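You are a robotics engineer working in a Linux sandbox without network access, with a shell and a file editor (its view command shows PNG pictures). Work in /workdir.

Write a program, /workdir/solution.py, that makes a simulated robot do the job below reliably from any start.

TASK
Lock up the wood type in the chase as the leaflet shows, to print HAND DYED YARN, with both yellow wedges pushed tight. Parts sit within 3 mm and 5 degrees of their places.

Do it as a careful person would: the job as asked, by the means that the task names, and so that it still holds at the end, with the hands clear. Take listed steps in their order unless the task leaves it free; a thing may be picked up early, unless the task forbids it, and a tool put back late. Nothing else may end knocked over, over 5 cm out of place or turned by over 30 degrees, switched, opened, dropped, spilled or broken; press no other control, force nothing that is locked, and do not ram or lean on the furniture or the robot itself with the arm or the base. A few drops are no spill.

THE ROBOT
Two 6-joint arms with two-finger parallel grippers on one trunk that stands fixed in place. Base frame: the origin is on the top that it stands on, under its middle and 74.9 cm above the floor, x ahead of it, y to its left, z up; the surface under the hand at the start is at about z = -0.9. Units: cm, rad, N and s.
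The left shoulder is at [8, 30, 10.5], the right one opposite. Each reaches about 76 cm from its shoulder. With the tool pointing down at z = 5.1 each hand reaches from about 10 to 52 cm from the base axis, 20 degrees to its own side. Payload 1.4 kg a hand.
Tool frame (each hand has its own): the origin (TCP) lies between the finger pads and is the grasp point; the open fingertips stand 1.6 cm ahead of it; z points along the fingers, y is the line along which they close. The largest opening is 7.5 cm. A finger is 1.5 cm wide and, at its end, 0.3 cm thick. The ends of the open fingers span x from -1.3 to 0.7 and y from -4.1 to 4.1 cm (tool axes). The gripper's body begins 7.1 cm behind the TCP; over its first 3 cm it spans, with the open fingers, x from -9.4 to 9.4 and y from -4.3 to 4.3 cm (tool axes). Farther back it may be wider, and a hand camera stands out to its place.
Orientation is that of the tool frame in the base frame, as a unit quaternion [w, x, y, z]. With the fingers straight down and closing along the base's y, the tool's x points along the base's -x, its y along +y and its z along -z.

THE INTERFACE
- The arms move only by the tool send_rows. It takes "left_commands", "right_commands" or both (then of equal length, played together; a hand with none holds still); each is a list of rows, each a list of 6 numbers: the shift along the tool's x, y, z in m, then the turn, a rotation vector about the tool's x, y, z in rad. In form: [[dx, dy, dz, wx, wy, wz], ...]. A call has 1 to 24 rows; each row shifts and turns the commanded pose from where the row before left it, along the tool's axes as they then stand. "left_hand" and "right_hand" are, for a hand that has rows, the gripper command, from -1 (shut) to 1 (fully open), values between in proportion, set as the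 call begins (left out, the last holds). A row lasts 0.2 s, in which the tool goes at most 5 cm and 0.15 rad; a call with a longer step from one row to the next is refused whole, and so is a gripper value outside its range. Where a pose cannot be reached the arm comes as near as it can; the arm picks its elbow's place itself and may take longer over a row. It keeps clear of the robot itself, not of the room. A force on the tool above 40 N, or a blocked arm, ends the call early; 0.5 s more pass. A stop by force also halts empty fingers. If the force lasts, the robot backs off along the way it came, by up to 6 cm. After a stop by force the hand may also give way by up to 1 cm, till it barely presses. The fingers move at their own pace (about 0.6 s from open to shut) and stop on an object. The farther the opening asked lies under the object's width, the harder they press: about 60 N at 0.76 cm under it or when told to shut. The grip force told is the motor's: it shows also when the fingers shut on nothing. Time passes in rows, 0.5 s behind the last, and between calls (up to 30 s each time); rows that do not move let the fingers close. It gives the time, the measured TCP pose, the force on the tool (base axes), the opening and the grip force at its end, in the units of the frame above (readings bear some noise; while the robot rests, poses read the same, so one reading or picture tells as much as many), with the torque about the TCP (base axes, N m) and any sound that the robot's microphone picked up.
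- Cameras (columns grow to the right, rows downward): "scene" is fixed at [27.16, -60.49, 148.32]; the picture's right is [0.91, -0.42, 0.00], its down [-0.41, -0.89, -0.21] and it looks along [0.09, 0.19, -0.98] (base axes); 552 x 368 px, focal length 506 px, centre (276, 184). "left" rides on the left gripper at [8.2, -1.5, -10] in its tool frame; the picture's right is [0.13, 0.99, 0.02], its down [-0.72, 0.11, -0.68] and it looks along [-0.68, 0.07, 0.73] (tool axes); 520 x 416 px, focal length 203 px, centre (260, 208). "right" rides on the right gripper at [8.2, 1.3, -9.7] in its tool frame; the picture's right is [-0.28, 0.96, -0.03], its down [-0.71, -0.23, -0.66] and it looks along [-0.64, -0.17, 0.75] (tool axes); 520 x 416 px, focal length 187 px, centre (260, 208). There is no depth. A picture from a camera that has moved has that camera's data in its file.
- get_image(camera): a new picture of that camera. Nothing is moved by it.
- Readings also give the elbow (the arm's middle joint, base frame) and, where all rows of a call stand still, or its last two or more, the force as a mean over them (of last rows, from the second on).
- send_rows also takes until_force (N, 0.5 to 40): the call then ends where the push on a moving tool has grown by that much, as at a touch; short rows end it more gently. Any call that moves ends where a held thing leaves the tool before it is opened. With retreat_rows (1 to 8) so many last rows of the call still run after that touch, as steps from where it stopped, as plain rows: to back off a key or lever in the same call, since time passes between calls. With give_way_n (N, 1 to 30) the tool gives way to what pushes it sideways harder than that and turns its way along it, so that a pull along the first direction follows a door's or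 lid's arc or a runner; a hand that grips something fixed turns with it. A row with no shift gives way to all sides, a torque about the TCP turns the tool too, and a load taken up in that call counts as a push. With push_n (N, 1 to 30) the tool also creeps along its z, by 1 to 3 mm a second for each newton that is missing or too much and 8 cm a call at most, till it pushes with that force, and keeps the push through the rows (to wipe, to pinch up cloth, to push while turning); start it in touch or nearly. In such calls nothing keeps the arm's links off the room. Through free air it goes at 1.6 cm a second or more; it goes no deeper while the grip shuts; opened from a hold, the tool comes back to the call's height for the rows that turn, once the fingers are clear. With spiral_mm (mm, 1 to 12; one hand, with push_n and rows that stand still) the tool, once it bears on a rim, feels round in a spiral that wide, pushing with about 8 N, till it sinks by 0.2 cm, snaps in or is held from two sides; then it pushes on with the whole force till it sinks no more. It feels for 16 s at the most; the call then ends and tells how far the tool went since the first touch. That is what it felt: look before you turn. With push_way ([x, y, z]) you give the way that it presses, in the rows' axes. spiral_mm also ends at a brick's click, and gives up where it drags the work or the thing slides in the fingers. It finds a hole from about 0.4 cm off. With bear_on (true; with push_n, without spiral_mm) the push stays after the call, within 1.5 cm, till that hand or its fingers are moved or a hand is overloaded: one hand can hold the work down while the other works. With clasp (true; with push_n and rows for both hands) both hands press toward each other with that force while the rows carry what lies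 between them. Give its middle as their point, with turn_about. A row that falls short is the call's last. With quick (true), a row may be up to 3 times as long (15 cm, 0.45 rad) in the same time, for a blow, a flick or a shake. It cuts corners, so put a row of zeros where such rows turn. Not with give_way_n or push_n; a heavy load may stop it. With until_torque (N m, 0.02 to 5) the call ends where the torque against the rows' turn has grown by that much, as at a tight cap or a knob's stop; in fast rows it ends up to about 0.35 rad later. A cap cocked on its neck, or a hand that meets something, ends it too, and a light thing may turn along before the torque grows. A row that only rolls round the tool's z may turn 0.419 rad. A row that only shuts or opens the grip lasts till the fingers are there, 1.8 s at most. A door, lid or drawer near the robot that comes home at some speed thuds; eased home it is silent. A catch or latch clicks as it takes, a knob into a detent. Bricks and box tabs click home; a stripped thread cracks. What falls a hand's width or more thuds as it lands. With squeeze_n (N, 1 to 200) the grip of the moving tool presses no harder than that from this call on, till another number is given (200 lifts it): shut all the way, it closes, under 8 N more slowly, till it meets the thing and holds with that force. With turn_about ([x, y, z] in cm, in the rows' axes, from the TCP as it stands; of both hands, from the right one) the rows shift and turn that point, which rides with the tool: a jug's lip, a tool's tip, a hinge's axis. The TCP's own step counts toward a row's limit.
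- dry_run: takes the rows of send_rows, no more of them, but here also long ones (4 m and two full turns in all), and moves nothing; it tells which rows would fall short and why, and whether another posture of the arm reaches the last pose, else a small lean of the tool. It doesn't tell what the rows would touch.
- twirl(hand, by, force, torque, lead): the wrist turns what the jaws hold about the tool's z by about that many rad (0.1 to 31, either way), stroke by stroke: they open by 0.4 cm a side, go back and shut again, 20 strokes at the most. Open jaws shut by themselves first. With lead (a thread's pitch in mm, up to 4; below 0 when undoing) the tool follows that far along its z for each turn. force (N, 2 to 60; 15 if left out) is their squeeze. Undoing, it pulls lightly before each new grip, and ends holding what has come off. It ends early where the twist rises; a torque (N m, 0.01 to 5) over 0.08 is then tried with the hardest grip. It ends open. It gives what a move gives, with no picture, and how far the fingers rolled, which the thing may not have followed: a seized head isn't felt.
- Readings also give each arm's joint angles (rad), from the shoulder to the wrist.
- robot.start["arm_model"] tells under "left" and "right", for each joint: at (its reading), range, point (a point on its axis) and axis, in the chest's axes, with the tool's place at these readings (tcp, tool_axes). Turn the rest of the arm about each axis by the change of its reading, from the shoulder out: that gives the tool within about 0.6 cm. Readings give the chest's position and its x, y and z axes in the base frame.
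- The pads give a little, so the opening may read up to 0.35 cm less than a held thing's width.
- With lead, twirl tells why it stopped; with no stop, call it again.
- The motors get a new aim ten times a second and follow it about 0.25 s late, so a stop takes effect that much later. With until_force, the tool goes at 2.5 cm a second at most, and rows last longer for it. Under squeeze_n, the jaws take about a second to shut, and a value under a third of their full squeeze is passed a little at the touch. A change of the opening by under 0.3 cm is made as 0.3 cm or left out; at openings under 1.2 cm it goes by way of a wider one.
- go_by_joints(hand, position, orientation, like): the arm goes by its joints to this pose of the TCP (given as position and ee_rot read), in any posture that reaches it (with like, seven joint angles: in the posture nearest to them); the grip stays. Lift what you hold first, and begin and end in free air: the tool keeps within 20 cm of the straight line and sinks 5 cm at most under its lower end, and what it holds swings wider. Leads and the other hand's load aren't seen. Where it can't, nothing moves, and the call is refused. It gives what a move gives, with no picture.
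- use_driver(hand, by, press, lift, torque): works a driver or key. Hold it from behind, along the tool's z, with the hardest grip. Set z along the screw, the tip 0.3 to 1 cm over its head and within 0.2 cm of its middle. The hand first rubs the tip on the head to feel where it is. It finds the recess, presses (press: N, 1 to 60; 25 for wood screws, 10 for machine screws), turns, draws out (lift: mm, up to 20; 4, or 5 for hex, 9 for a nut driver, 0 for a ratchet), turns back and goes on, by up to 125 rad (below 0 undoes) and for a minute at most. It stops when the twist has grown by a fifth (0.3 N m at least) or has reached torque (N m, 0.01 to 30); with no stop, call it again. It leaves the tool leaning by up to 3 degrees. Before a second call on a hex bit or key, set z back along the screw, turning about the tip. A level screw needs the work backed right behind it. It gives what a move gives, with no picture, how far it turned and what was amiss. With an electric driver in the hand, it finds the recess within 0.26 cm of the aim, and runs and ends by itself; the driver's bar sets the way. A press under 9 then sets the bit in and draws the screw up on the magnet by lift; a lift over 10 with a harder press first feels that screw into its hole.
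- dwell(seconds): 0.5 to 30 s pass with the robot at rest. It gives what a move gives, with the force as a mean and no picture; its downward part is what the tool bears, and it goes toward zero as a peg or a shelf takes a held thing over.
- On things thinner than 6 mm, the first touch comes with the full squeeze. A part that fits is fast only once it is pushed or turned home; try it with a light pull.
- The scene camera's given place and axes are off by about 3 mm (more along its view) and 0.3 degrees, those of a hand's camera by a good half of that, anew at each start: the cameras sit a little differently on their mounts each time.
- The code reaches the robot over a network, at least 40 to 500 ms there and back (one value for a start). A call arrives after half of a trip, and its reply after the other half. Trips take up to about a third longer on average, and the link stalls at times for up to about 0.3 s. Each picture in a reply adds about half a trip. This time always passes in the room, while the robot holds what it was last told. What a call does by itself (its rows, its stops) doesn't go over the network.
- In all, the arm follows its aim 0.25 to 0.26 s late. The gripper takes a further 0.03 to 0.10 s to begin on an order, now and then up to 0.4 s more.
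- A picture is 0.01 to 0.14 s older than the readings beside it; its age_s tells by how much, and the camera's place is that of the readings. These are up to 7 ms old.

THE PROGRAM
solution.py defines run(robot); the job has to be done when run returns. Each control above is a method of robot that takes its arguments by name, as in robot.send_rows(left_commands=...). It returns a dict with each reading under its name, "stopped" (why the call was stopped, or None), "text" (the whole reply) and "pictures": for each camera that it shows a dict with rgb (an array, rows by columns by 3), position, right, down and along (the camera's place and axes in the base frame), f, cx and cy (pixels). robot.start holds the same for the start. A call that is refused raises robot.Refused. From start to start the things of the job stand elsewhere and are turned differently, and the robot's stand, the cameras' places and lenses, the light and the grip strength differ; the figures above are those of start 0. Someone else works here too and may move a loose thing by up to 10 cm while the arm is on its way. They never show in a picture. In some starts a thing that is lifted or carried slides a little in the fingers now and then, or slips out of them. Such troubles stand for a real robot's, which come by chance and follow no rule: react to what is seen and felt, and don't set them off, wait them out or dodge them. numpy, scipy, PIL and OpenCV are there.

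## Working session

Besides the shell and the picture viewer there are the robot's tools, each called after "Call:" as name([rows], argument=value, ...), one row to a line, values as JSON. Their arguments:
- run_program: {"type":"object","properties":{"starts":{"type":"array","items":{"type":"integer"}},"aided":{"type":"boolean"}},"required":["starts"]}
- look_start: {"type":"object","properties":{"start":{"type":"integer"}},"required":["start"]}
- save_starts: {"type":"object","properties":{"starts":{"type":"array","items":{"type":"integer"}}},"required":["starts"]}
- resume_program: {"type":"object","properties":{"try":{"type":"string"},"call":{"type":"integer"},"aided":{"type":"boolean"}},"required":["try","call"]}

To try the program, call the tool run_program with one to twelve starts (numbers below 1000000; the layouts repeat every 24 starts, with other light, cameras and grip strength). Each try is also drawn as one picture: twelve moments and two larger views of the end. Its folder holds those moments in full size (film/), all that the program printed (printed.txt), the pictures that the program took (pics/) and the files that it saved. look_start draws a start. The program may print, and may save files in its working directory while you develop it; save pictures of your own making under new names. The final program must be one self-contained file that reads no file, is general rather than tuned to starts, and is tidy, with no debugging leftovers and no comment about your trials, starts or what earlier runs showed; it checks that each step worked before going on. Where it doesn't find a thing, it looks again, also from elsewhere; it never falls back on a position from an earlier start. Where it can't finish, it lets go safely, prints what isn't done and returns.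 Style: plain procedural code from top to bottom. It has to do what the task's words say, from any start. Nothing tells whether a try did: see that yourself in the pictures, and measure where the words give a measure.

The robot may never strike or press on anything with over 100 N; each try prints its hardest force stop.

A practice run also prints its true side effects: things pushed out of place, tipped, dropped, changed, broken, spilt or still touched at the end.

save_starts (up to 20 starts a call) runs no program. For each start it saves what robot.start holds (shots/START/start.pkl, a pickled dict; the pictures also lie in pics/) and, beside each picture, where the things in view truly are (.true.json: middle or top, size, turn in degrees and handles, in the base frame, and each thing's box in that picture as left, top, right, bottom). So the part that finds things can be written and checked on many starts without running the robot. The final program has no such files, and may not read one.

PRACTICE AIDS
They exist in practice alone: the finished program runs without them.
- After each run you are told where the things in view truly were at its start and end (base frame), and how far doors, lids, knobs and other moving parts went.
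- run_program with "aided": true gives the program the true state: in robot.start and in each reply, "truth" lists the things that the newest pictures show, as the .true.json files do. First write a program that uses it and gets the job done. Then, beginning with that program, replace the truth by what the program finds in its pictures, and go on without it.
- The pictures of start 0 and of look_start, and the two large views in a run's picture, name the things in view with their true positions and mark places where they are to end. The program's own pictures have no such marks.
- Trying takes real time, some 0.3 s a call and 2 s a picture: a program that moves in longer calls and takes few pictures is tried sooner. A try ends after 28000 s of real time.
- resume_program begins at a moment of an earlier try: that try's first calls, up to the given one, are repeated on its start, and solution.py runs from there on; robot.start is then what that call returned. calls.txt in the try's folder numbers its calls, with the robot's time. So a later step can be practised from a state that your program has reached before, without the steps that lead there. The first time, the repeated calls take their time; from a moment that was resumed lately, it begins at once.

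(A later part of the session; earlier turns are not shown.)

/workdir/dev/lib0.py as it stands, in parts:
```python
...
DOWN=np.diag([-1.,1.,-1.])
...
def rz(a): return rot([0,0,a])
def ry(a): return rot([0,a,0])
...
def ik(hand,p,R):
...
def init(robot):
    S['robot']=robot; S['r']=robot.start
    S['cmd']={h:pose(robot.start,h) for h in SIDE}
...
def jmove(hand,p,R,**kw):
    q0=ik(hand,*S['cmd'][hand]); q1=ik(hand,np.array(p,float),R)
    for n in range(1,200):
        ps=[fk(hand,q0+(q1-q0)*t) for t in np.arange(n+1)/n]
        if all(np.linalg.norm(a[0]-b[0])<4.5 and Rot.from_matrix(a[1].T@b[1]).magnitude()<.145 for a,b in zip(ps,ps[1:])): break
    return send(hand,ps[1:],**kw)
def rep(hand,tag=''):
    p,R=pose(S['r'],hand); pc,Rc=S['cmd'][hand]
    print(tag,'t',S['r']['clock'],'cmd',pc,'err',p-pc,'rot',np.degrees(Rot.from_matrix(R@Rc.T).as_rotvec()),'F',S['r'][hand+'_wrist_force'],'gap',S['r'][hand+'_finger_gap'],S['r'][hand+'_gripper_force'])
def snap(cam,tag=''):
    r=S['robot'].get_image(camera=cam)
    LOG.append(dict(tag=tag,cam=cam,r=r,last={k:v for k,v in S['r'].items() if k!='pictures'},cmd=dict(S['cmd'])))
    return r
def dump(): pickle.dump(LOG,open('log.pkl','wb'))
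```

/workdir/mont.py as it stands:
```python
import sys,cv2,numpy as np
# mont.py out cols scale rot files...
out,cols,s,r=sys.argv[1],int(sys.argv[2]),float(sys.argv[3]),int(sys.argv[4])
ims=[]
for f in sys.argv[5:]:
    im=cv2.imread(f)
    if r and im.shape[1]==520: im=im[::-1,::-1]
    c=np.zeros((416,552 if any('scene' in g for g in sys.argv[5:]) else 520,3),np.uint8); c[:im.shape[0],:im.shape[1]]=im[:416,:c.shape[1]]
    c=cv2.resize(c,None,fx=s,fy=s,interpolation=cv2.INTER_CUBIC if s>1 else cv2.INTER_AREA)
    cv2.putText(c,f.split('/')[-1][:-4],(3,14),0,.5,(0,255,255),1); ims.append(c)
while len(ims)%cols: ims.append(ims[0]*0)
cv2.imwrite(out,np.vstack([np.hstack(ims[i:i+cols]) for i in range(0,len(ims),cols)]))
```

View /workdir/v/a.png

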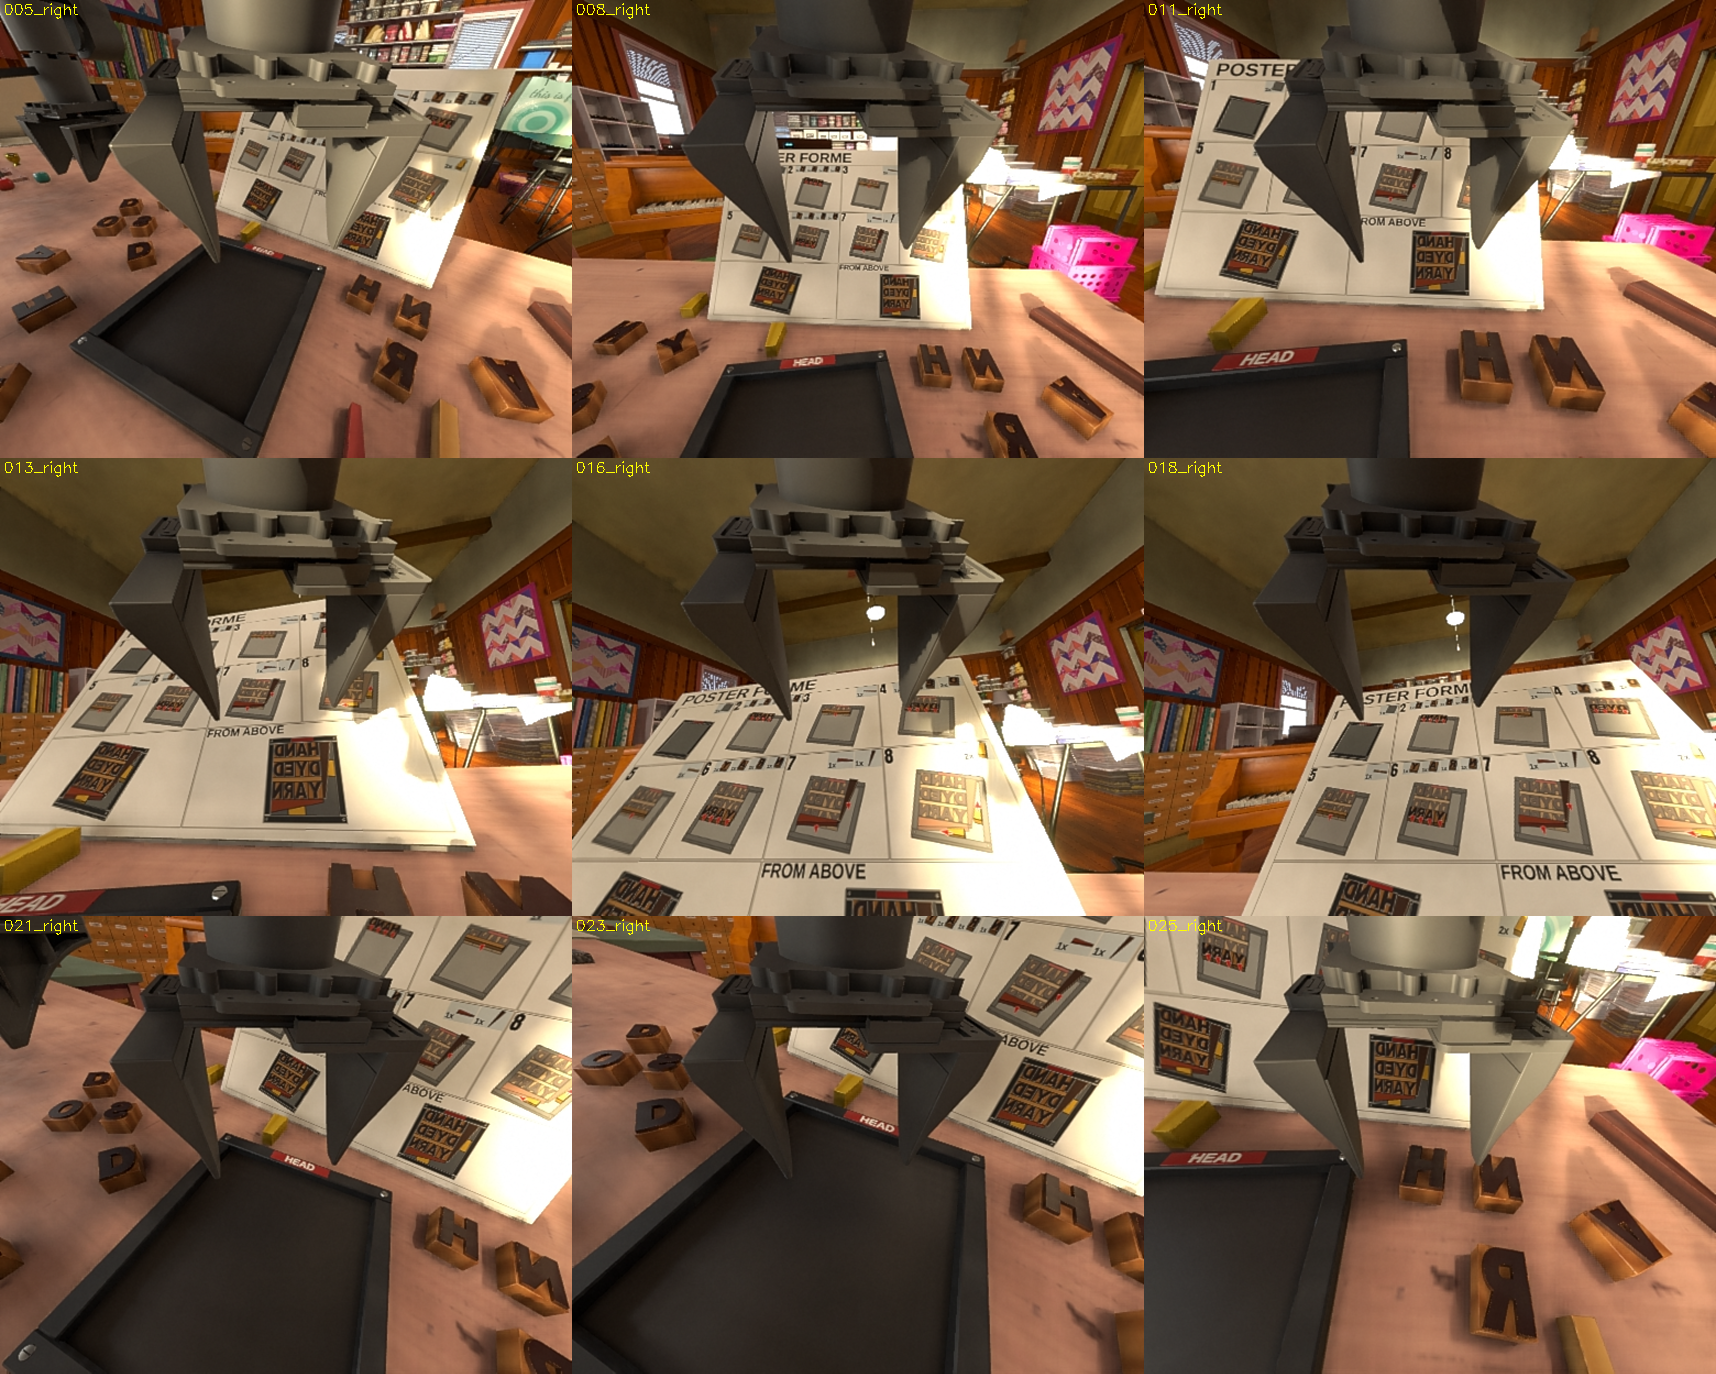

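```bash
cd /workdir; python3 - <<'E'
import cv2,numpy as np
P='runs/004_start3/pics/'
a=cv2.imread(P+'013_right.png')[::-1,::-1]
A=cv2.resize(a[240:345,230:325],None,fx=8,fy=8,interpolation=cv2.INTER_CUBIC)
b=cv2.imread(P+'016_right.png')[::-1,::-1]
B=cv2.resize(b[255:375,180:400],None,fx=4,fy=4,interpolation=cv2.INTER_CUBIC)
c=np.zeros((840,1640,3),np.uint8); c[:,:760]=A; c[:480,760:]=B
B=cv2.resize(b[275:365,0:220],None,fx=4,fy=4,interpolation=cv2.INTER_CUBIC); c[480:,760:]=B
cv2.imwrite('v/a.png',c)
E
```

```text
(no output)
```

View /workdir/v/a.png

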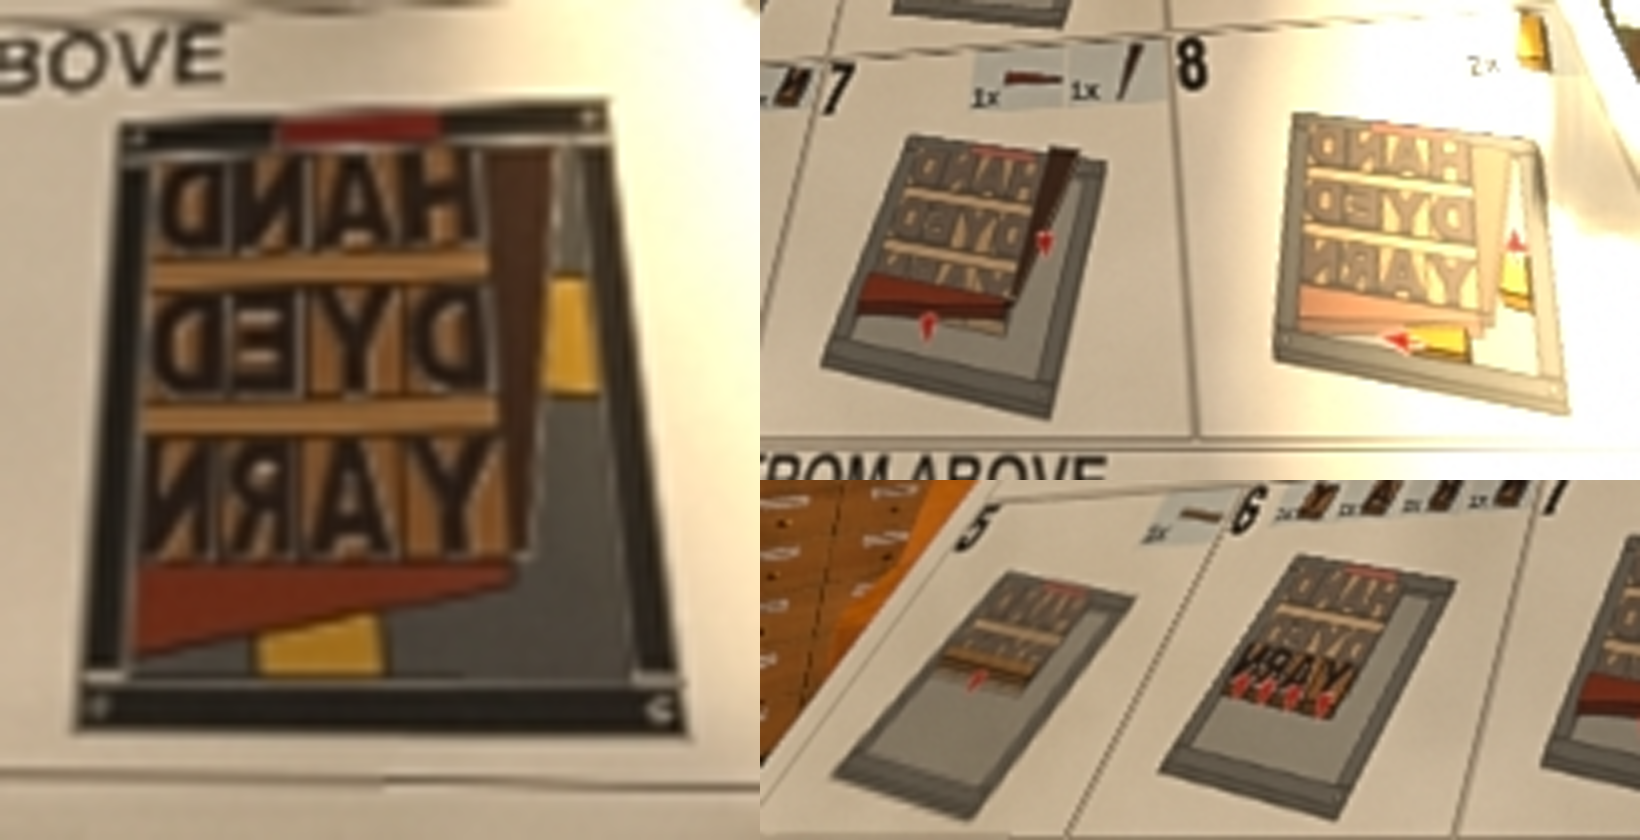

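```bash
cd /workdir; cat > dev/e2.py <<'E'
def bp(p,u,v,z):
    r=p['along']+p['right']*(u-p['cx'])/p['f']+p['down']*(v-p['cy'])/p['f']; return p['position']+r*(z-p['position'][2])/r[2]
def ok(h,p,R):
    q=ik(h,np.array(p,float),R)
    return q is not None and -2.5<q[0]<2.9 and -1.5<q[1]<2 and .5<q[3]<3 and -1.5<q[4]<1.53 and abs(q[6])<2
def run(robot):
    init(robot); h='right'
    sc=robot.start['pictures']['scene']
    T=[(t['name'],np.array(t['centre'])) for t in robot.start['truth']]
    T+=[('wedge',bp(sc,338,217,1)),('wedge',bp(sc,254,240,1)),('O',bp(sc,205,203,1.5)),('S',bp(sc,228,172,1.5))]
    b=np.array([6,-30,0])
    T.sort(key=lambda t:np.arctan2(*(t[1]-b)[[1,0]]))
    for n,c in T:
        az=np.arctan2(*(c-b)[[1,0]]); d=np.hypot(*(c-b)[:2])
        if d<17 or d>52 or az>1.1: continue
        for dy in ((0,-1.5,1.5) if n in('wedge','letter n block','letter h block','iron chase') or 'taper' in n else (0,)):
            for tilt in (0,.15,.3,.45):
                R=rz(az)@ry(-tilt)@rz(dy)@DOWN
                p=c-rz(az+dy)@DOWN[:,0]*(4-10*tilt); p[2]=5.5
                if ok(h,p,R): break
            else: continue
            jmove(h,p,R); rep(h,n); snap(h,n)
    jmove(h,[40,-32,14],ry(-.2)@DOWN); snap(h); snap('scene')
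    dump()
E
cat dev/lib0.py dev/e2.py > solution.py
```

```text
(no output)
```

Call:
run_program(starts=[13], aided=true)

```text
start 13: the program ran to its end; ended at 103 s after 57 calls; force stops 0; side effects: none; picture: runs/005_start13/film.png
truly, at the start (base frame, cm): iron chase middle [46.3, -36.8, 0.4], turned 99.0 degrees; letter d block middle [24.4, -23.6, 0.7], turned 13.0 degrees; letter n block middle [17.0, -33.4, 0.7], turned -33.0 degrees; letter a block middle [46.0, -61.0, 0.7], turned -4.0 degrees; letter h block middle [37.7, 3.6, 0.7], turned -129.0 degrees; furniture strip middle [37.9, -52.2, 0.4], turned 9.0 degrees; letter d block middle [56.0, -0.4, 0.7], turned -47.0 degrees; letter e block middle [18.8, -13.1, 0.7], turned -107.0 degrees; letter y block middle [49.2, -15.5, 0.7], turned 159.0 degrees; letter d block middle [6.6, -16.4, 0.7], turned -143.0 degrees; furniture strip middle [44.6, -54.9, 0.4], turned 30.0 degrees; letter n block middle [40.6, -20.3, 0.7], turned -39.0 degrees; letter r block middle [61.7, -62.2, 0.7], turned -148.0 degrees; letter a block middle [42.5, -71.4, 0.7], turned -76.0 degrees; letter y block middle [24.4, -9.0, 0.7], turned -40.0 degrees; dark taper stick middle [17.5, -52.6, 0.4], turned -131.0 degrees
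truly, at the end (base frame, cm): iron chase middle [46.3, -36.8, 0.4], turned 99.0 degrees; letter d block middle [24.4, -23.6, 0.7], turned 13.0 degrees; letter a block middle [46.0, -61.0, 0.7], turned -4.0 degrees; letter h block middle [37.7, 3.6, 0.7], turned -129.0 degrees; furniture strip middle [37.9, -52.2, 0.4], turned 9.0 degrees; letter d block middle [56.0, -0.4, 0.7], turned -47.0 degrees; letter e block middle [18.8, -13.1, 0.7], turned -107.0 degrees; letter y block middle [49.2, -15.5, 0.7], turned 159.0 degrees; letter d block middle [6.6, -16.4, 0.7], turned -143.0 degrees; furniture strip middle [44.6, -54.9, 0.4], turned 30.0 degrees; letter n block middle [40.6, -20.3, 0.7], turned -39.0 degrees; letter r block middle [61.7, -62.2, 0.7], turned -148.0 degrees; letter a block middle [42.5, -71.4, 0.7], turned -76.0 degrees; letter y block middle [24.4, -9.0, 0.7], turned -40.0 degrees; dark taper stick middle [17.5, -52.6, 0.4], turned -131.0 degrees; red taper stick middle [33.8, -78.9, 0.4], turned 0.0 degrees
 0.42  0.39 -0.12] F [3.6, -1.4, 1.0] gap 7.5 0.0
wedge t 25.5 cmd [ 28.23 -42.62   5.5 ] err [ 0.01  0.14 -0.08] rot [0.44 0.18 0.7 ] F [3.4, -1.0, 0.4] gap 7.5 0.1
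wedge t 31.2 cmd [ 31.04 -35.15   5.5 ] err [ 0.   -0.13 -0.07] rot [ 0.25  0.03 -0.34] F [0.0, 0.5, 0.4] gap 7.5 0.1
iron chase t 34.6 cmd [ 48.77 -37.22   5.5 ] err [-0.18  0.24  0.24] rot [-0.05 -0.26  0.83] F [-6.5, 1.1, -2.6] gap 7.5 0.0
iron chase t 38.3 cmd [ 45.92 -40.78   5.5 ] err [ 0.31  0.17 -0.46] rot [ 0.08 -0.08  1.06] F [5.0, -1.3, 0.7] gap 7.5 0.1
iron chase t 44.0 cmd [ 47.24 -32.91   5.5 ] err [-0.21 -0.08 -0.57] rot [ 0.17  0.71 -0.5 ] F [6.2, 0.3, 0.7] gap 7.5 0.0
letter n block t 47.1 cmd [ 44.45 -19.22   5.5 ] err [-0.23 -0.1   0.23] rot [ 0.27 -0.31  0.44] F [-5.7, -1.6, -2.8] gap 7.5 0.0
letter n block t 50.8 cmd [ 41.95 -24.07   5.5 ] err [-0.22  0.22 -0.26] rot [0.02 0.83 1.31] F [2.7, 0.1, 0.7] gap 7.5 0.0
letter n block t 56.5 cmd [ 39.8  -16.38   5.5 ] err [-0.32 -0.09 -0.28] rot [ 0.01  0.73 -0.16] F [-2.7, -0.9, -0.2] gap 7.5 0.0
letter y block t 60.3 cmd [ 51.57 -14.7    5.5 ] err [-0.34  0.35  0.42] rot [ 0.27 -0.21  1.33] F [-8.2, -2.5, -2.3] gap 7.5 0.2
letter d block t 63.6 cmd [ 28.18 -22.29   5.5 ] err [ 0.   -0.11  0.09] rot [0.06 0.36 0.74] F [3.7, 0.0, 0.5] gap 7.5 0.1
S t 66.5 cmd [45.95 -9.59  5.5 ] err [-0.34 -0.01  0.48] rot [ 0.45 -0.39  0.69] F [2.6, 1.8, 1.7] gap 7.5 0.0
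wedge t 69.0 cmd [ 28.31 -14.16   5.5 ] err [-0.02  0.01 -0.18] rot [0.04 0.25 0.73] F [3.8, 2.9, 1.0] gap 7.5 0.1
wedge t 72.7 cmd [ 27.58 -19.57   5.5 ] err [-0.21  0.08 -0.02] rot [-0.16  0.46  1.18] F [1.9, 1.1, -1.1] gap 7.5 0.1
wedge t 78.4 cmd [ 22.96 -13.06   5.5 ] err [-0.45 -0.3  -0.03] rot [ 0.22  0.4  -0.24] F [-0.4, -2.1, -0.5] gap 7.5 0.1
O t 82.0 cmd [38.72 -1.67  5.5 ] err [-0.67  0.12  0.43] rot [ 0.44 -0.2   1.45] F [-5.9, -4.8, -2.1] gap 7.5 0.0
letter h block t 84.1 cmd [38.39  4.33  5.5 ] err [-0.4   0.06 -0.39] rot [-0.34  0.71  0.91] F [2.2, 1.9, 1.6] gap 7.5 0.0
letter h block t 87.8 cmd [40.8   1.07  5.5 ] err [-0.49  0.22  0.35] rot [ 0.28 -0.59  1.21] F [-6.8, -5.2, -1.6] gap 7.5 0.0
letter h block t 93.5 cmd [34.99  6.54  5.5 ] err [-0.41 -0.1   0.28] rot [ 0.36 -0.03  0.1 ] F [-4.6, -7.4, -1.8] gap 7.5 0.1
letter y block t 97.1 cmd [27.04 -5.99  5.5 ] err [-0.35  0.04 -0.29] rot [-0.64  0.59  1.54] F [2.4, 4.9, 0.2] gap 7.5 0.0
letter e block t 98.9 cmd [21.22 -9.91  5.5 ] err [-0.09 -0.09 -0.14] rot [-0.31  0.36  1.04] F [2.5, 3.0, 0.5] gap 7.5 0.1
```

```bash
cd /workdir; python3 - <<'E'
import pickle,cv2,numpy as np
L=pickle.load(open('runs/005_start13/log.pkl','rb'))
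ims=[]
for i,l in enumerate(L):
    if l['cam']=='scene' or not l['tag']: continue
    im=l['r']['pictures'][l['cam']]['rgb'][::-1,::-1,::-1]
    c=cv2.resize(im[246:416,160:370],None,fx=1.6,fy=1.6,interpolation=cv2.INTER_CUBIC)
    cv2.putText(c,f"{i} {l['tag']}",(3,14),0,.5,(0,255,255),1); ims.append(c)
while len(ims)%5: ims.append(ims[0]*0)
cv2.imwrite('v/a.png',np.vstack([np.hstack(ims[i:i+5]) for i in range(0,len(ims),5)]))
E
```

```text
(no output)
```

View /workdir/v/a.png

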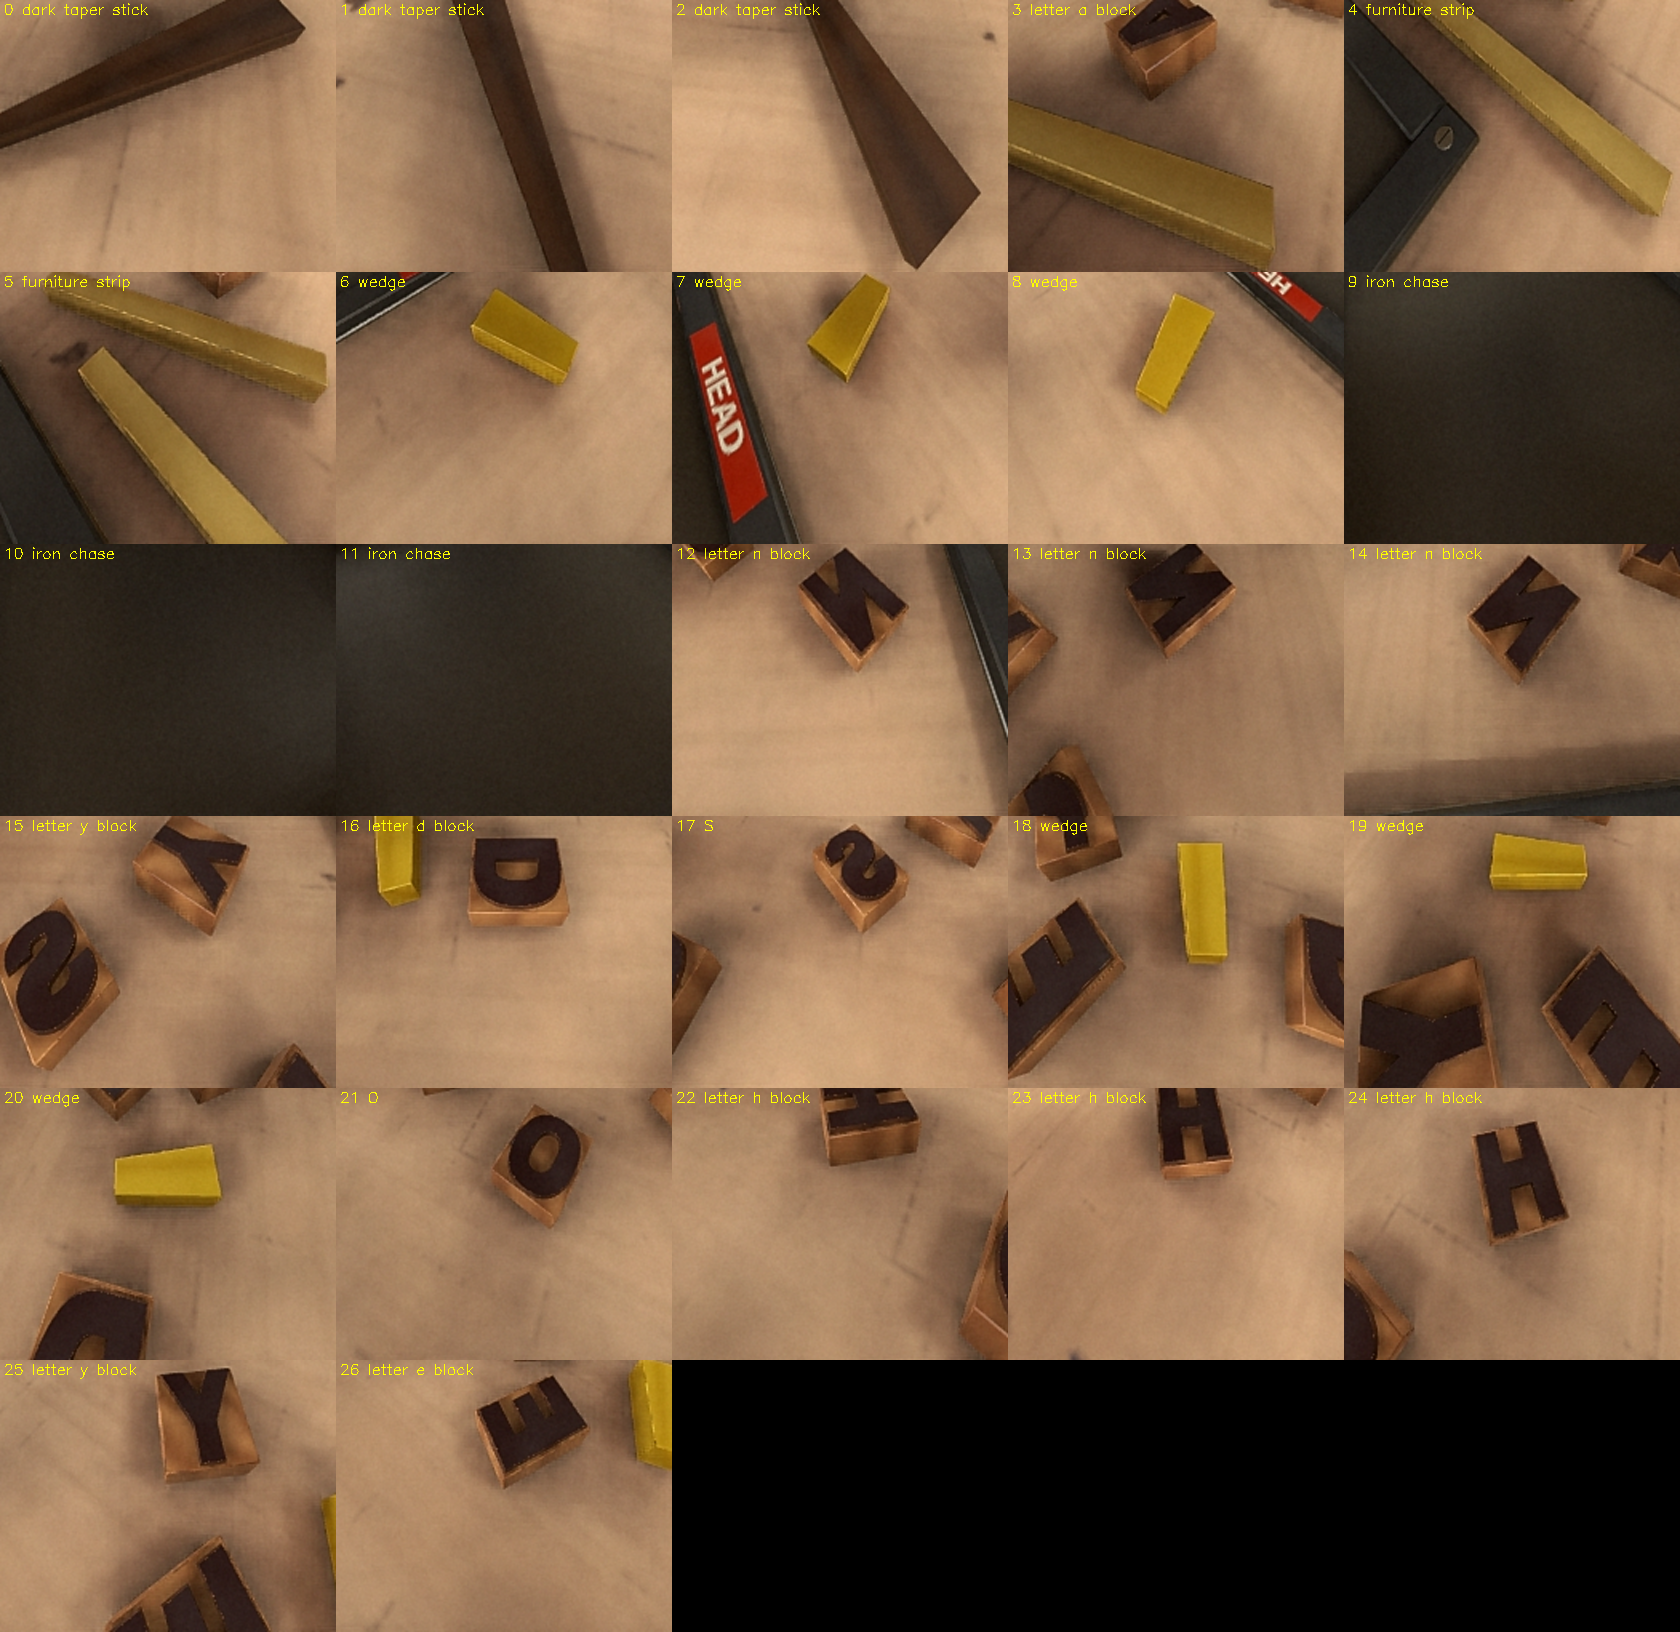

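View /workdir/v/a.png

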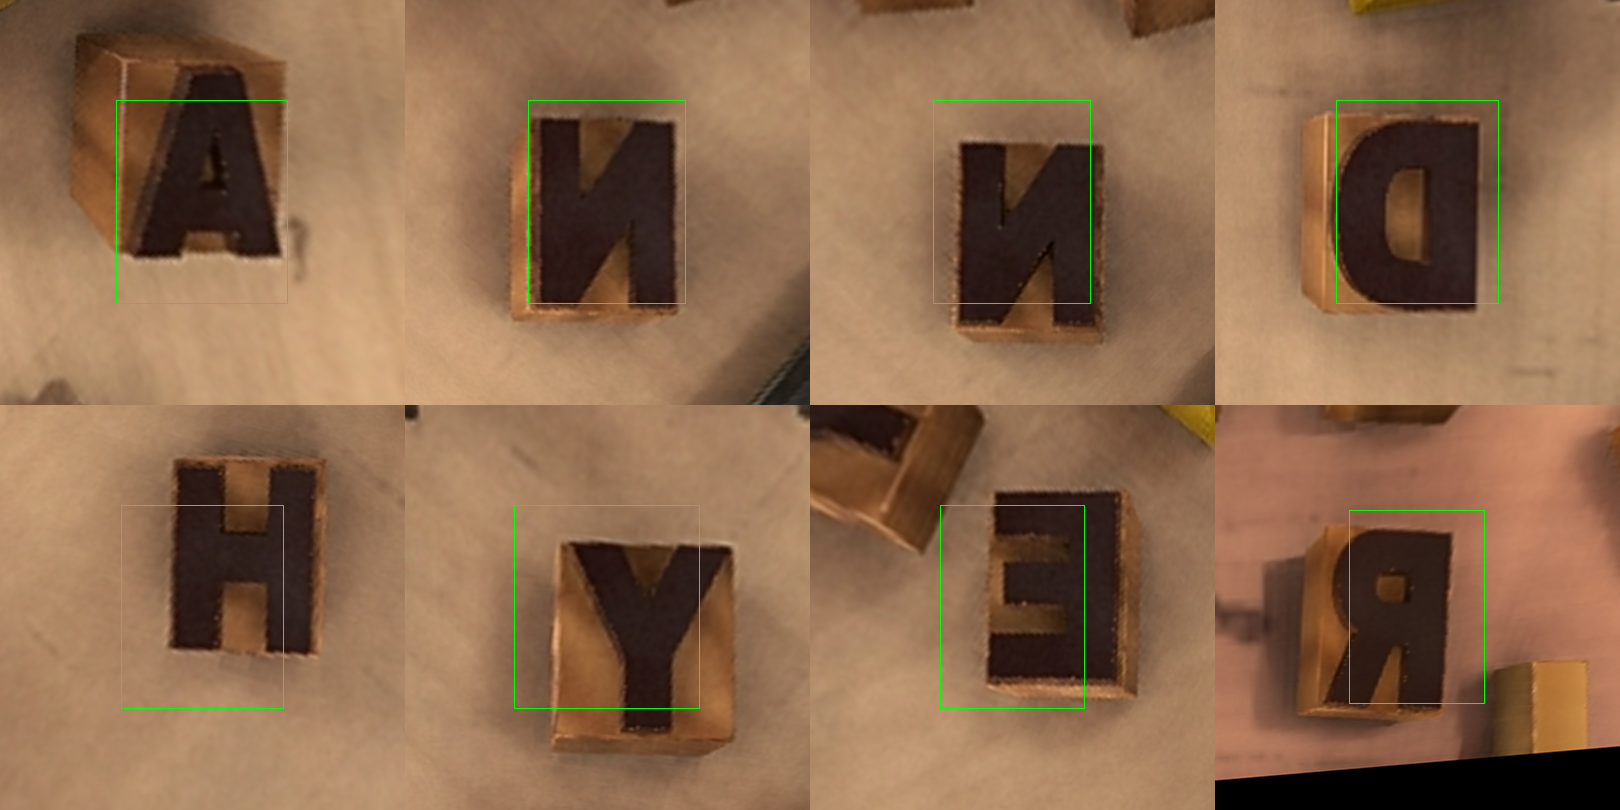

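```bash
cd /workdir; python3 - <<'E'
import sys; sys.path.insert(0,'/workdir/dev')
from u import *
from scipy.optimize import linprog
import collections
obs=collections.defaultdict(dict)
for s in range(40):
    for c in ['scene','left','right']:
        for t in json.load(open(f'/workdir/shots/{s}/pics/000_{c}.true.json'))['things']:
            for k in range(3): obs[(t['name'],k)][s%24]=t['size'][k]
sc={s:(obs[('iron chase',0)][s]+obs[('iron chase',1)][s])/(20.4+21.98) for s in range(24)}
for key,o in sorted(obs.items()):
    lo=max((v-.05)/sc[s] for s,v in o.items()); hi=min((v+.05)/sc[s] for s,v in o.items())
    print(key,len(o),'%.3f %.3f  mean %.3f'%(lo,hi,np.mean([v/sc[s] for s,v in o.items()])))
print({s:round(v,3) for s,v in sc.items()})
for s in range(24):
    T=truth(s); out=[]
    for t in T:
        d=[np.hypot(t['centre'][0]-6,t['centre'][1]-y) for y in (30,-30)]
        if t['name']=='iron chase': out.append('chase L%.0f R%.0f |'%tuple(d))
        elif min(d)>54 or min(d)<17: out.append('%s:%.0f/%.0f'%(t['name'].replace('letter ','')[:3],*d))
    print(s,*out)
E
```

```text
('dark taper stick', 0) 24 14.961 14.943  mean 14.942
('dark taper stick', 1) 24 3.102 3.107  mean 3.107
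('dark taper stick', 2) 24 1.782 1.783  mean 1.778
('furniture strip', 0) 24 13.416 13.400  mean 13.407
('furniture strip', 1) 24 1.252 1.260  mean 1.263
('furniture strip', 2) 24 1.782 1.783  mean 1.778
('iron chase', 0) 24 20.397 20.410  mean 20.402
('iron chase', 1) 24 21.970 21.983  mean 21.978
('iron chase', 2) 24 1.735 1.733  mean 1.745
('letter a block', 0) 24 3.557 3.564  mean 3.555
('letter a block', 1) 24 4.190 4.197  mean 4.185
('letter a block', 2) 24 2.305 2.323  mean 2.313
('letter d block', 0) 24 3.370 3.368  mean 3.362
('letter d block', 1) 24 4.190 4.197  mean 4.185
('letter d block', 2) 24 2.305 2.323  mean 2.313
('letter e block', 0) 24 2.968 2.978  mean 2.967
('letter e block', 1) 24 4.190 4.197  mean 4.185
('letter e block', 2) 24 2.305 2.323  mean 2.313
('letter h block', 0) 24 3.314 3.317  mean 3.325
('letter h block', 1) 24 4.190 4.197  mean 4.185
('letter h block', 2) 24 2.305 2.323  mean 2.313
('letter n block', 0) 24 3.209 3.218  mean 3.222
('letter n block', 1) 24 4.190 4.197  mean 4.185
('letter n block', 2) 24 2.305 2.323  mean 2.313
('letter r block', 0) 24 2.921 2.921  mean 2.921
('letter r block', 1) 24 4.190 4.197  mean 4.185
('letter r block', 2) 24 2.305 2.323  mean 2.313
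('letter y block', 0) 24 3.760 3.777  mean 3.765
('letter y block', 1) 24 4.190 4.197  mean 4.185
('letter y block', 2) 24 2.305 2.323  mean 2.313
('red taper stick', 0) 6 13.342 13.375  mean 13.356
('red taper stick', 1) 6 2.936 2.956  mean 2.944
('red taper stick', 2) 6 1.774 1.783  mean 1.787
('wedge quoin', 0) 2 4.267 4.358  mean 4.312
('wedge quoin', 1) 2 2.054 2.109  mean 2.082
('wedge quoin', 2) 2 2.054 2.109  mean 2.082
{0: 0.998, 1: 1.083, 2: 1.01, 3: 1.019, 4: 0.986, 5: 0.982, 6: 0.956, 7: 1.019, 8: 0.956, 9: 1.078, 10: 1.09, 11: 1.024, 12: 1.034, 13: 1.078, 14: 1.0, 15: 0.951, 16: 1.045, 17: 0.965, 18: 0.965, 19: 1.038, 20: 1.055, 21: 1.071, 22: 0.96, 23: 0.937}
0 chase L66 R40 | n b:78/62 e b:100/62 n b:46/15 r b:70/17 y b:90/70 dar:86/58 red:99/72
1 chase L57 R25 | d b:97/63 y b:69/17 y b:85/60
2 chase L36 R43 | d b:15/58 d b:48/13
3 chase L41 R41 |
4 chase L57 R34 | n b:52/12 a b:45/16 d b:89/69 fur:102/59
5 chase L60 R37 | a b:87/57 h b:103/64 d b:83/59 r b:52/13
6 chase L57 R35 | d b:87/70 e b:46/14 n b:59/12 r b:84/57 y b:17/47 dar:98/64 red:91/56
7 chase L61 R36 | d b:91/76 e b:50/14 y b:45/17 fur:99/73 red:103/63 wed:74/59
8 chase L66 R30 | fur:106/61 n b:55/13
9 chase L54 R29 | y b:17/44 n b:49/16
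10 chase L62 R37 | n b:54/10 n b:92/67 y b:77/55
11 chase L56 R34 | a b:49/14 y b:16/51 y b:94/56 dar:101/56
12 chase L39 R69 | d b:65/103 n b:64/109 fur:63/90 fur:60/77 r b:14/55 dar:58/91
13 chase L78 R41 | n b:64/12 d b:59/58 d b:46/14 r b:108/64 a b:108/55
14 chase L44 R55 | a b:69/89 fur:57/64 fur:70/81 dar:56/78
15 chase L58 R28 | y b:51/14 a b:62/8
16 chase L40 R38 | fur:67/16 d b:17/51 d b:11/60
17 chase L70 R42 | n b:111/70 h b:84/61 fur:96/67 d b:61/14 e b:47/15 dar:106/56
18 chase L63 R23 | fur:104/62 d b:60/9
19 chase L46 R32 | e b:9/59 fur:64/11 dar:47/15
20 chase L66 R35 | fur:101/74 y b:81/56 n b:103/69
21 chase L49 R21 | n b:13/54 y b:93/57
22 chase L50 R21 | d b:14/46 a b:15/55 y b:16/46
23 chase L37 R38 | y b:17/44
```

```bash
cd /workdir; python3 - <<'E'
import sys; sys.path.insert(0,'/workdir/dev')
from u import *
L=pickle.load(open('runs/005_start13/log.pkl','rb')); T=truth(13)
ims=[]
t=T[0]
p=L[-2]['r']['pictures']['right']
ims.append(ortho(p,t['centre'],np.radians(t['yaw']),28,28,30,1.37))
ims.append(cv2.resize(p['rgb'][::-1,::-1][140:,130:410],None,fx=3,fy=3,interpolation=cv2.INTER_CUBIC))
ims=[(255*(i/255.)**.6).astype(np.uint8) for i in ims]
grid(ims,2,'v/a.png')
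E
```

```text
(no output)
```

View /workdir/v/a.png

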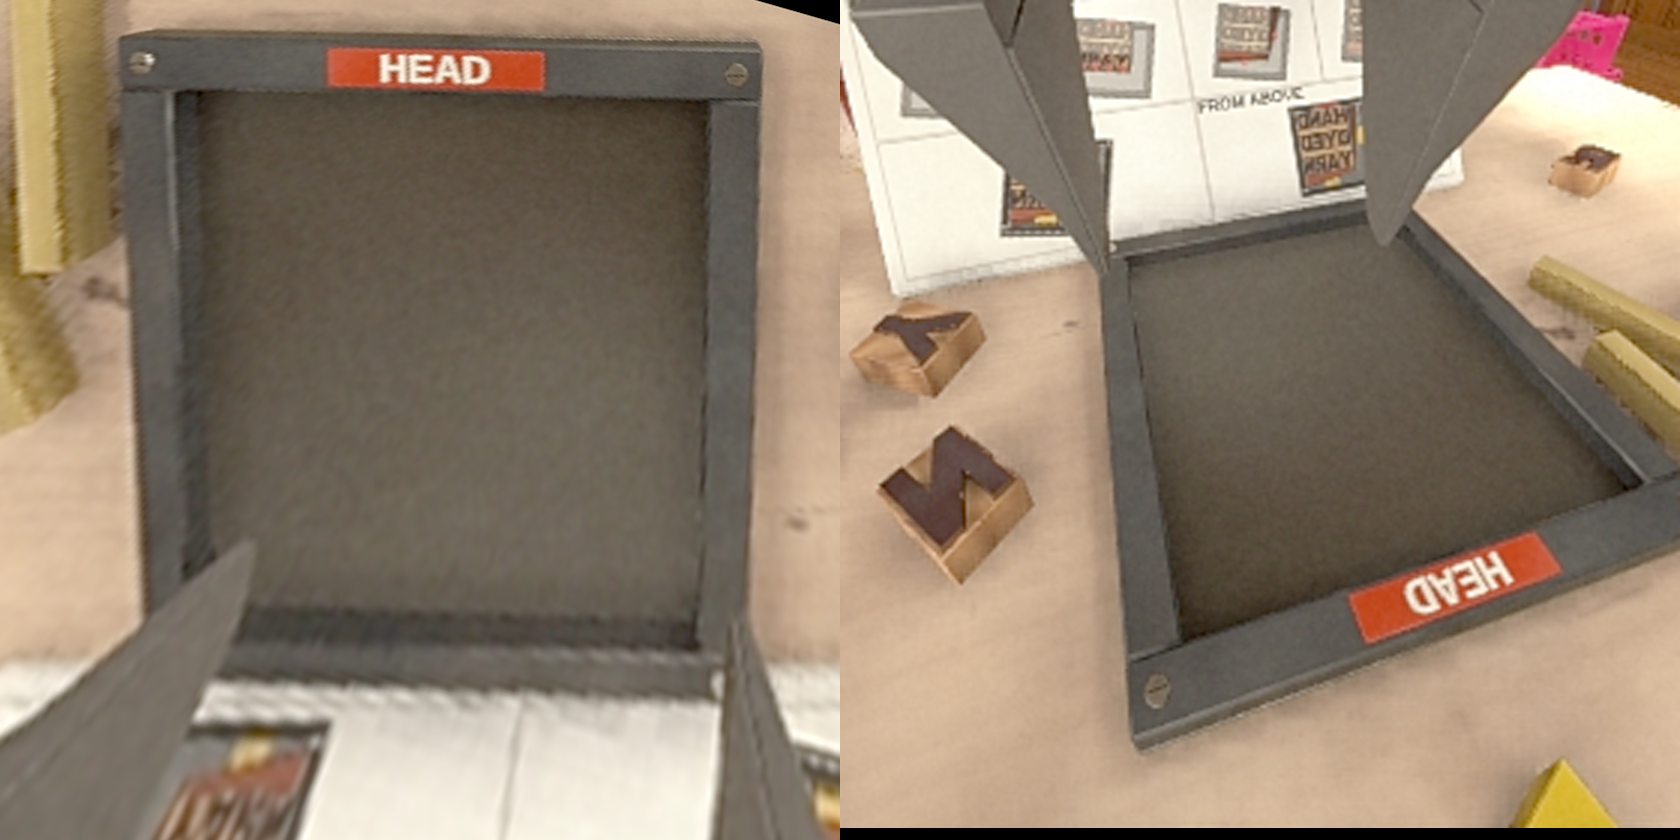

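Call:
save_starts(starts=[40,41,42,43,44,45,46,47,48,49,50,51,52,53,54,55,56,57,58,59])

```text
shots/40: start.pkl, pics/000_scene.true.json, pics/000_right.true.json, pics/000_left.true.json
shots/41: start.pkl, pics/000_scene.true.json, pics/000_right.true.json, pics/000_left.true.json
shots/42: start.pkl, pics/000_scene.true.json, pics/000_right.true.json, pics/000_left.true.json
shots/43: start.pkl, pics/000_scene.true.json, pics/000_right.true.json, pics/000_left.true.json
shots/44: start.pkl, pics/000_scene.true.json, pics/000_right.true.json, pics/000_left.true.json
shots/45: start.pkl, pics/000_scene.true.json, pics/000_right.true.json, pics/000_left.true.json
shots/46: start.pkl, pics/000_scene.true.json, pics/000_right.true.json, pics/000_left.true.json
shots/47: start.pkl, pics/000_scene.true.json, pics/000_right.true.json, pics/000_left.true.json
shots/48: start.pkl, pics/000_scene.true.json, pics/000_right.true.json, pics/000_left.true.json
shots/49: start.pkl, pics/000_scene.true.json, pics/000_right.true.json, pics/000_left.true.json
shots/50: start.pkl, pics/000_scene.true.json, pics/000_right.true.json, pics/000_left.true.json
shots/51: start.pkl, pics/000_scene.true.json, pics/000_right.true.json, pics/000_left.true.json
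shots/52: start.pkl, pics/000_scene.true.json, pics/000_right.true.json, pics/000_left.true.json
shots/53: start.pkl, pics/000_scene.true.json, pics/000_right.true.json, pics/000_left.true.json
shots/54: start.pkl, pics/000_scene.true.json, pics/000_right.true.json, pics/000_left.true.json
shots/55: start.pkl, pics/000_scene.true.json, pics/000_right.true.json, pics/000_left.true.json
shots/56: start.pkl, pics/000_scene.true.json, pics/000_right.true.json, pics/000_left.true.json
shots/57: start.pkl, pics/000_scene.true.json, pics/000_right.true.json, pics/000_left.true.json
shots/58: start.pkl, pics/000_scene.true.json, pics/000_right.true.json, pics/000_left.true.json
shots/59: start.pkl, pics/000_scene.true.json, pics/000_right.true.json, pics/000_left.true.json
```

```bash
cd /workdir; python3 mont.py v/a.png 3 1 0 shots/{30,36,39,37,38,45,47,52,55}/pics/000_scene.png
```

```text
(no output)
```

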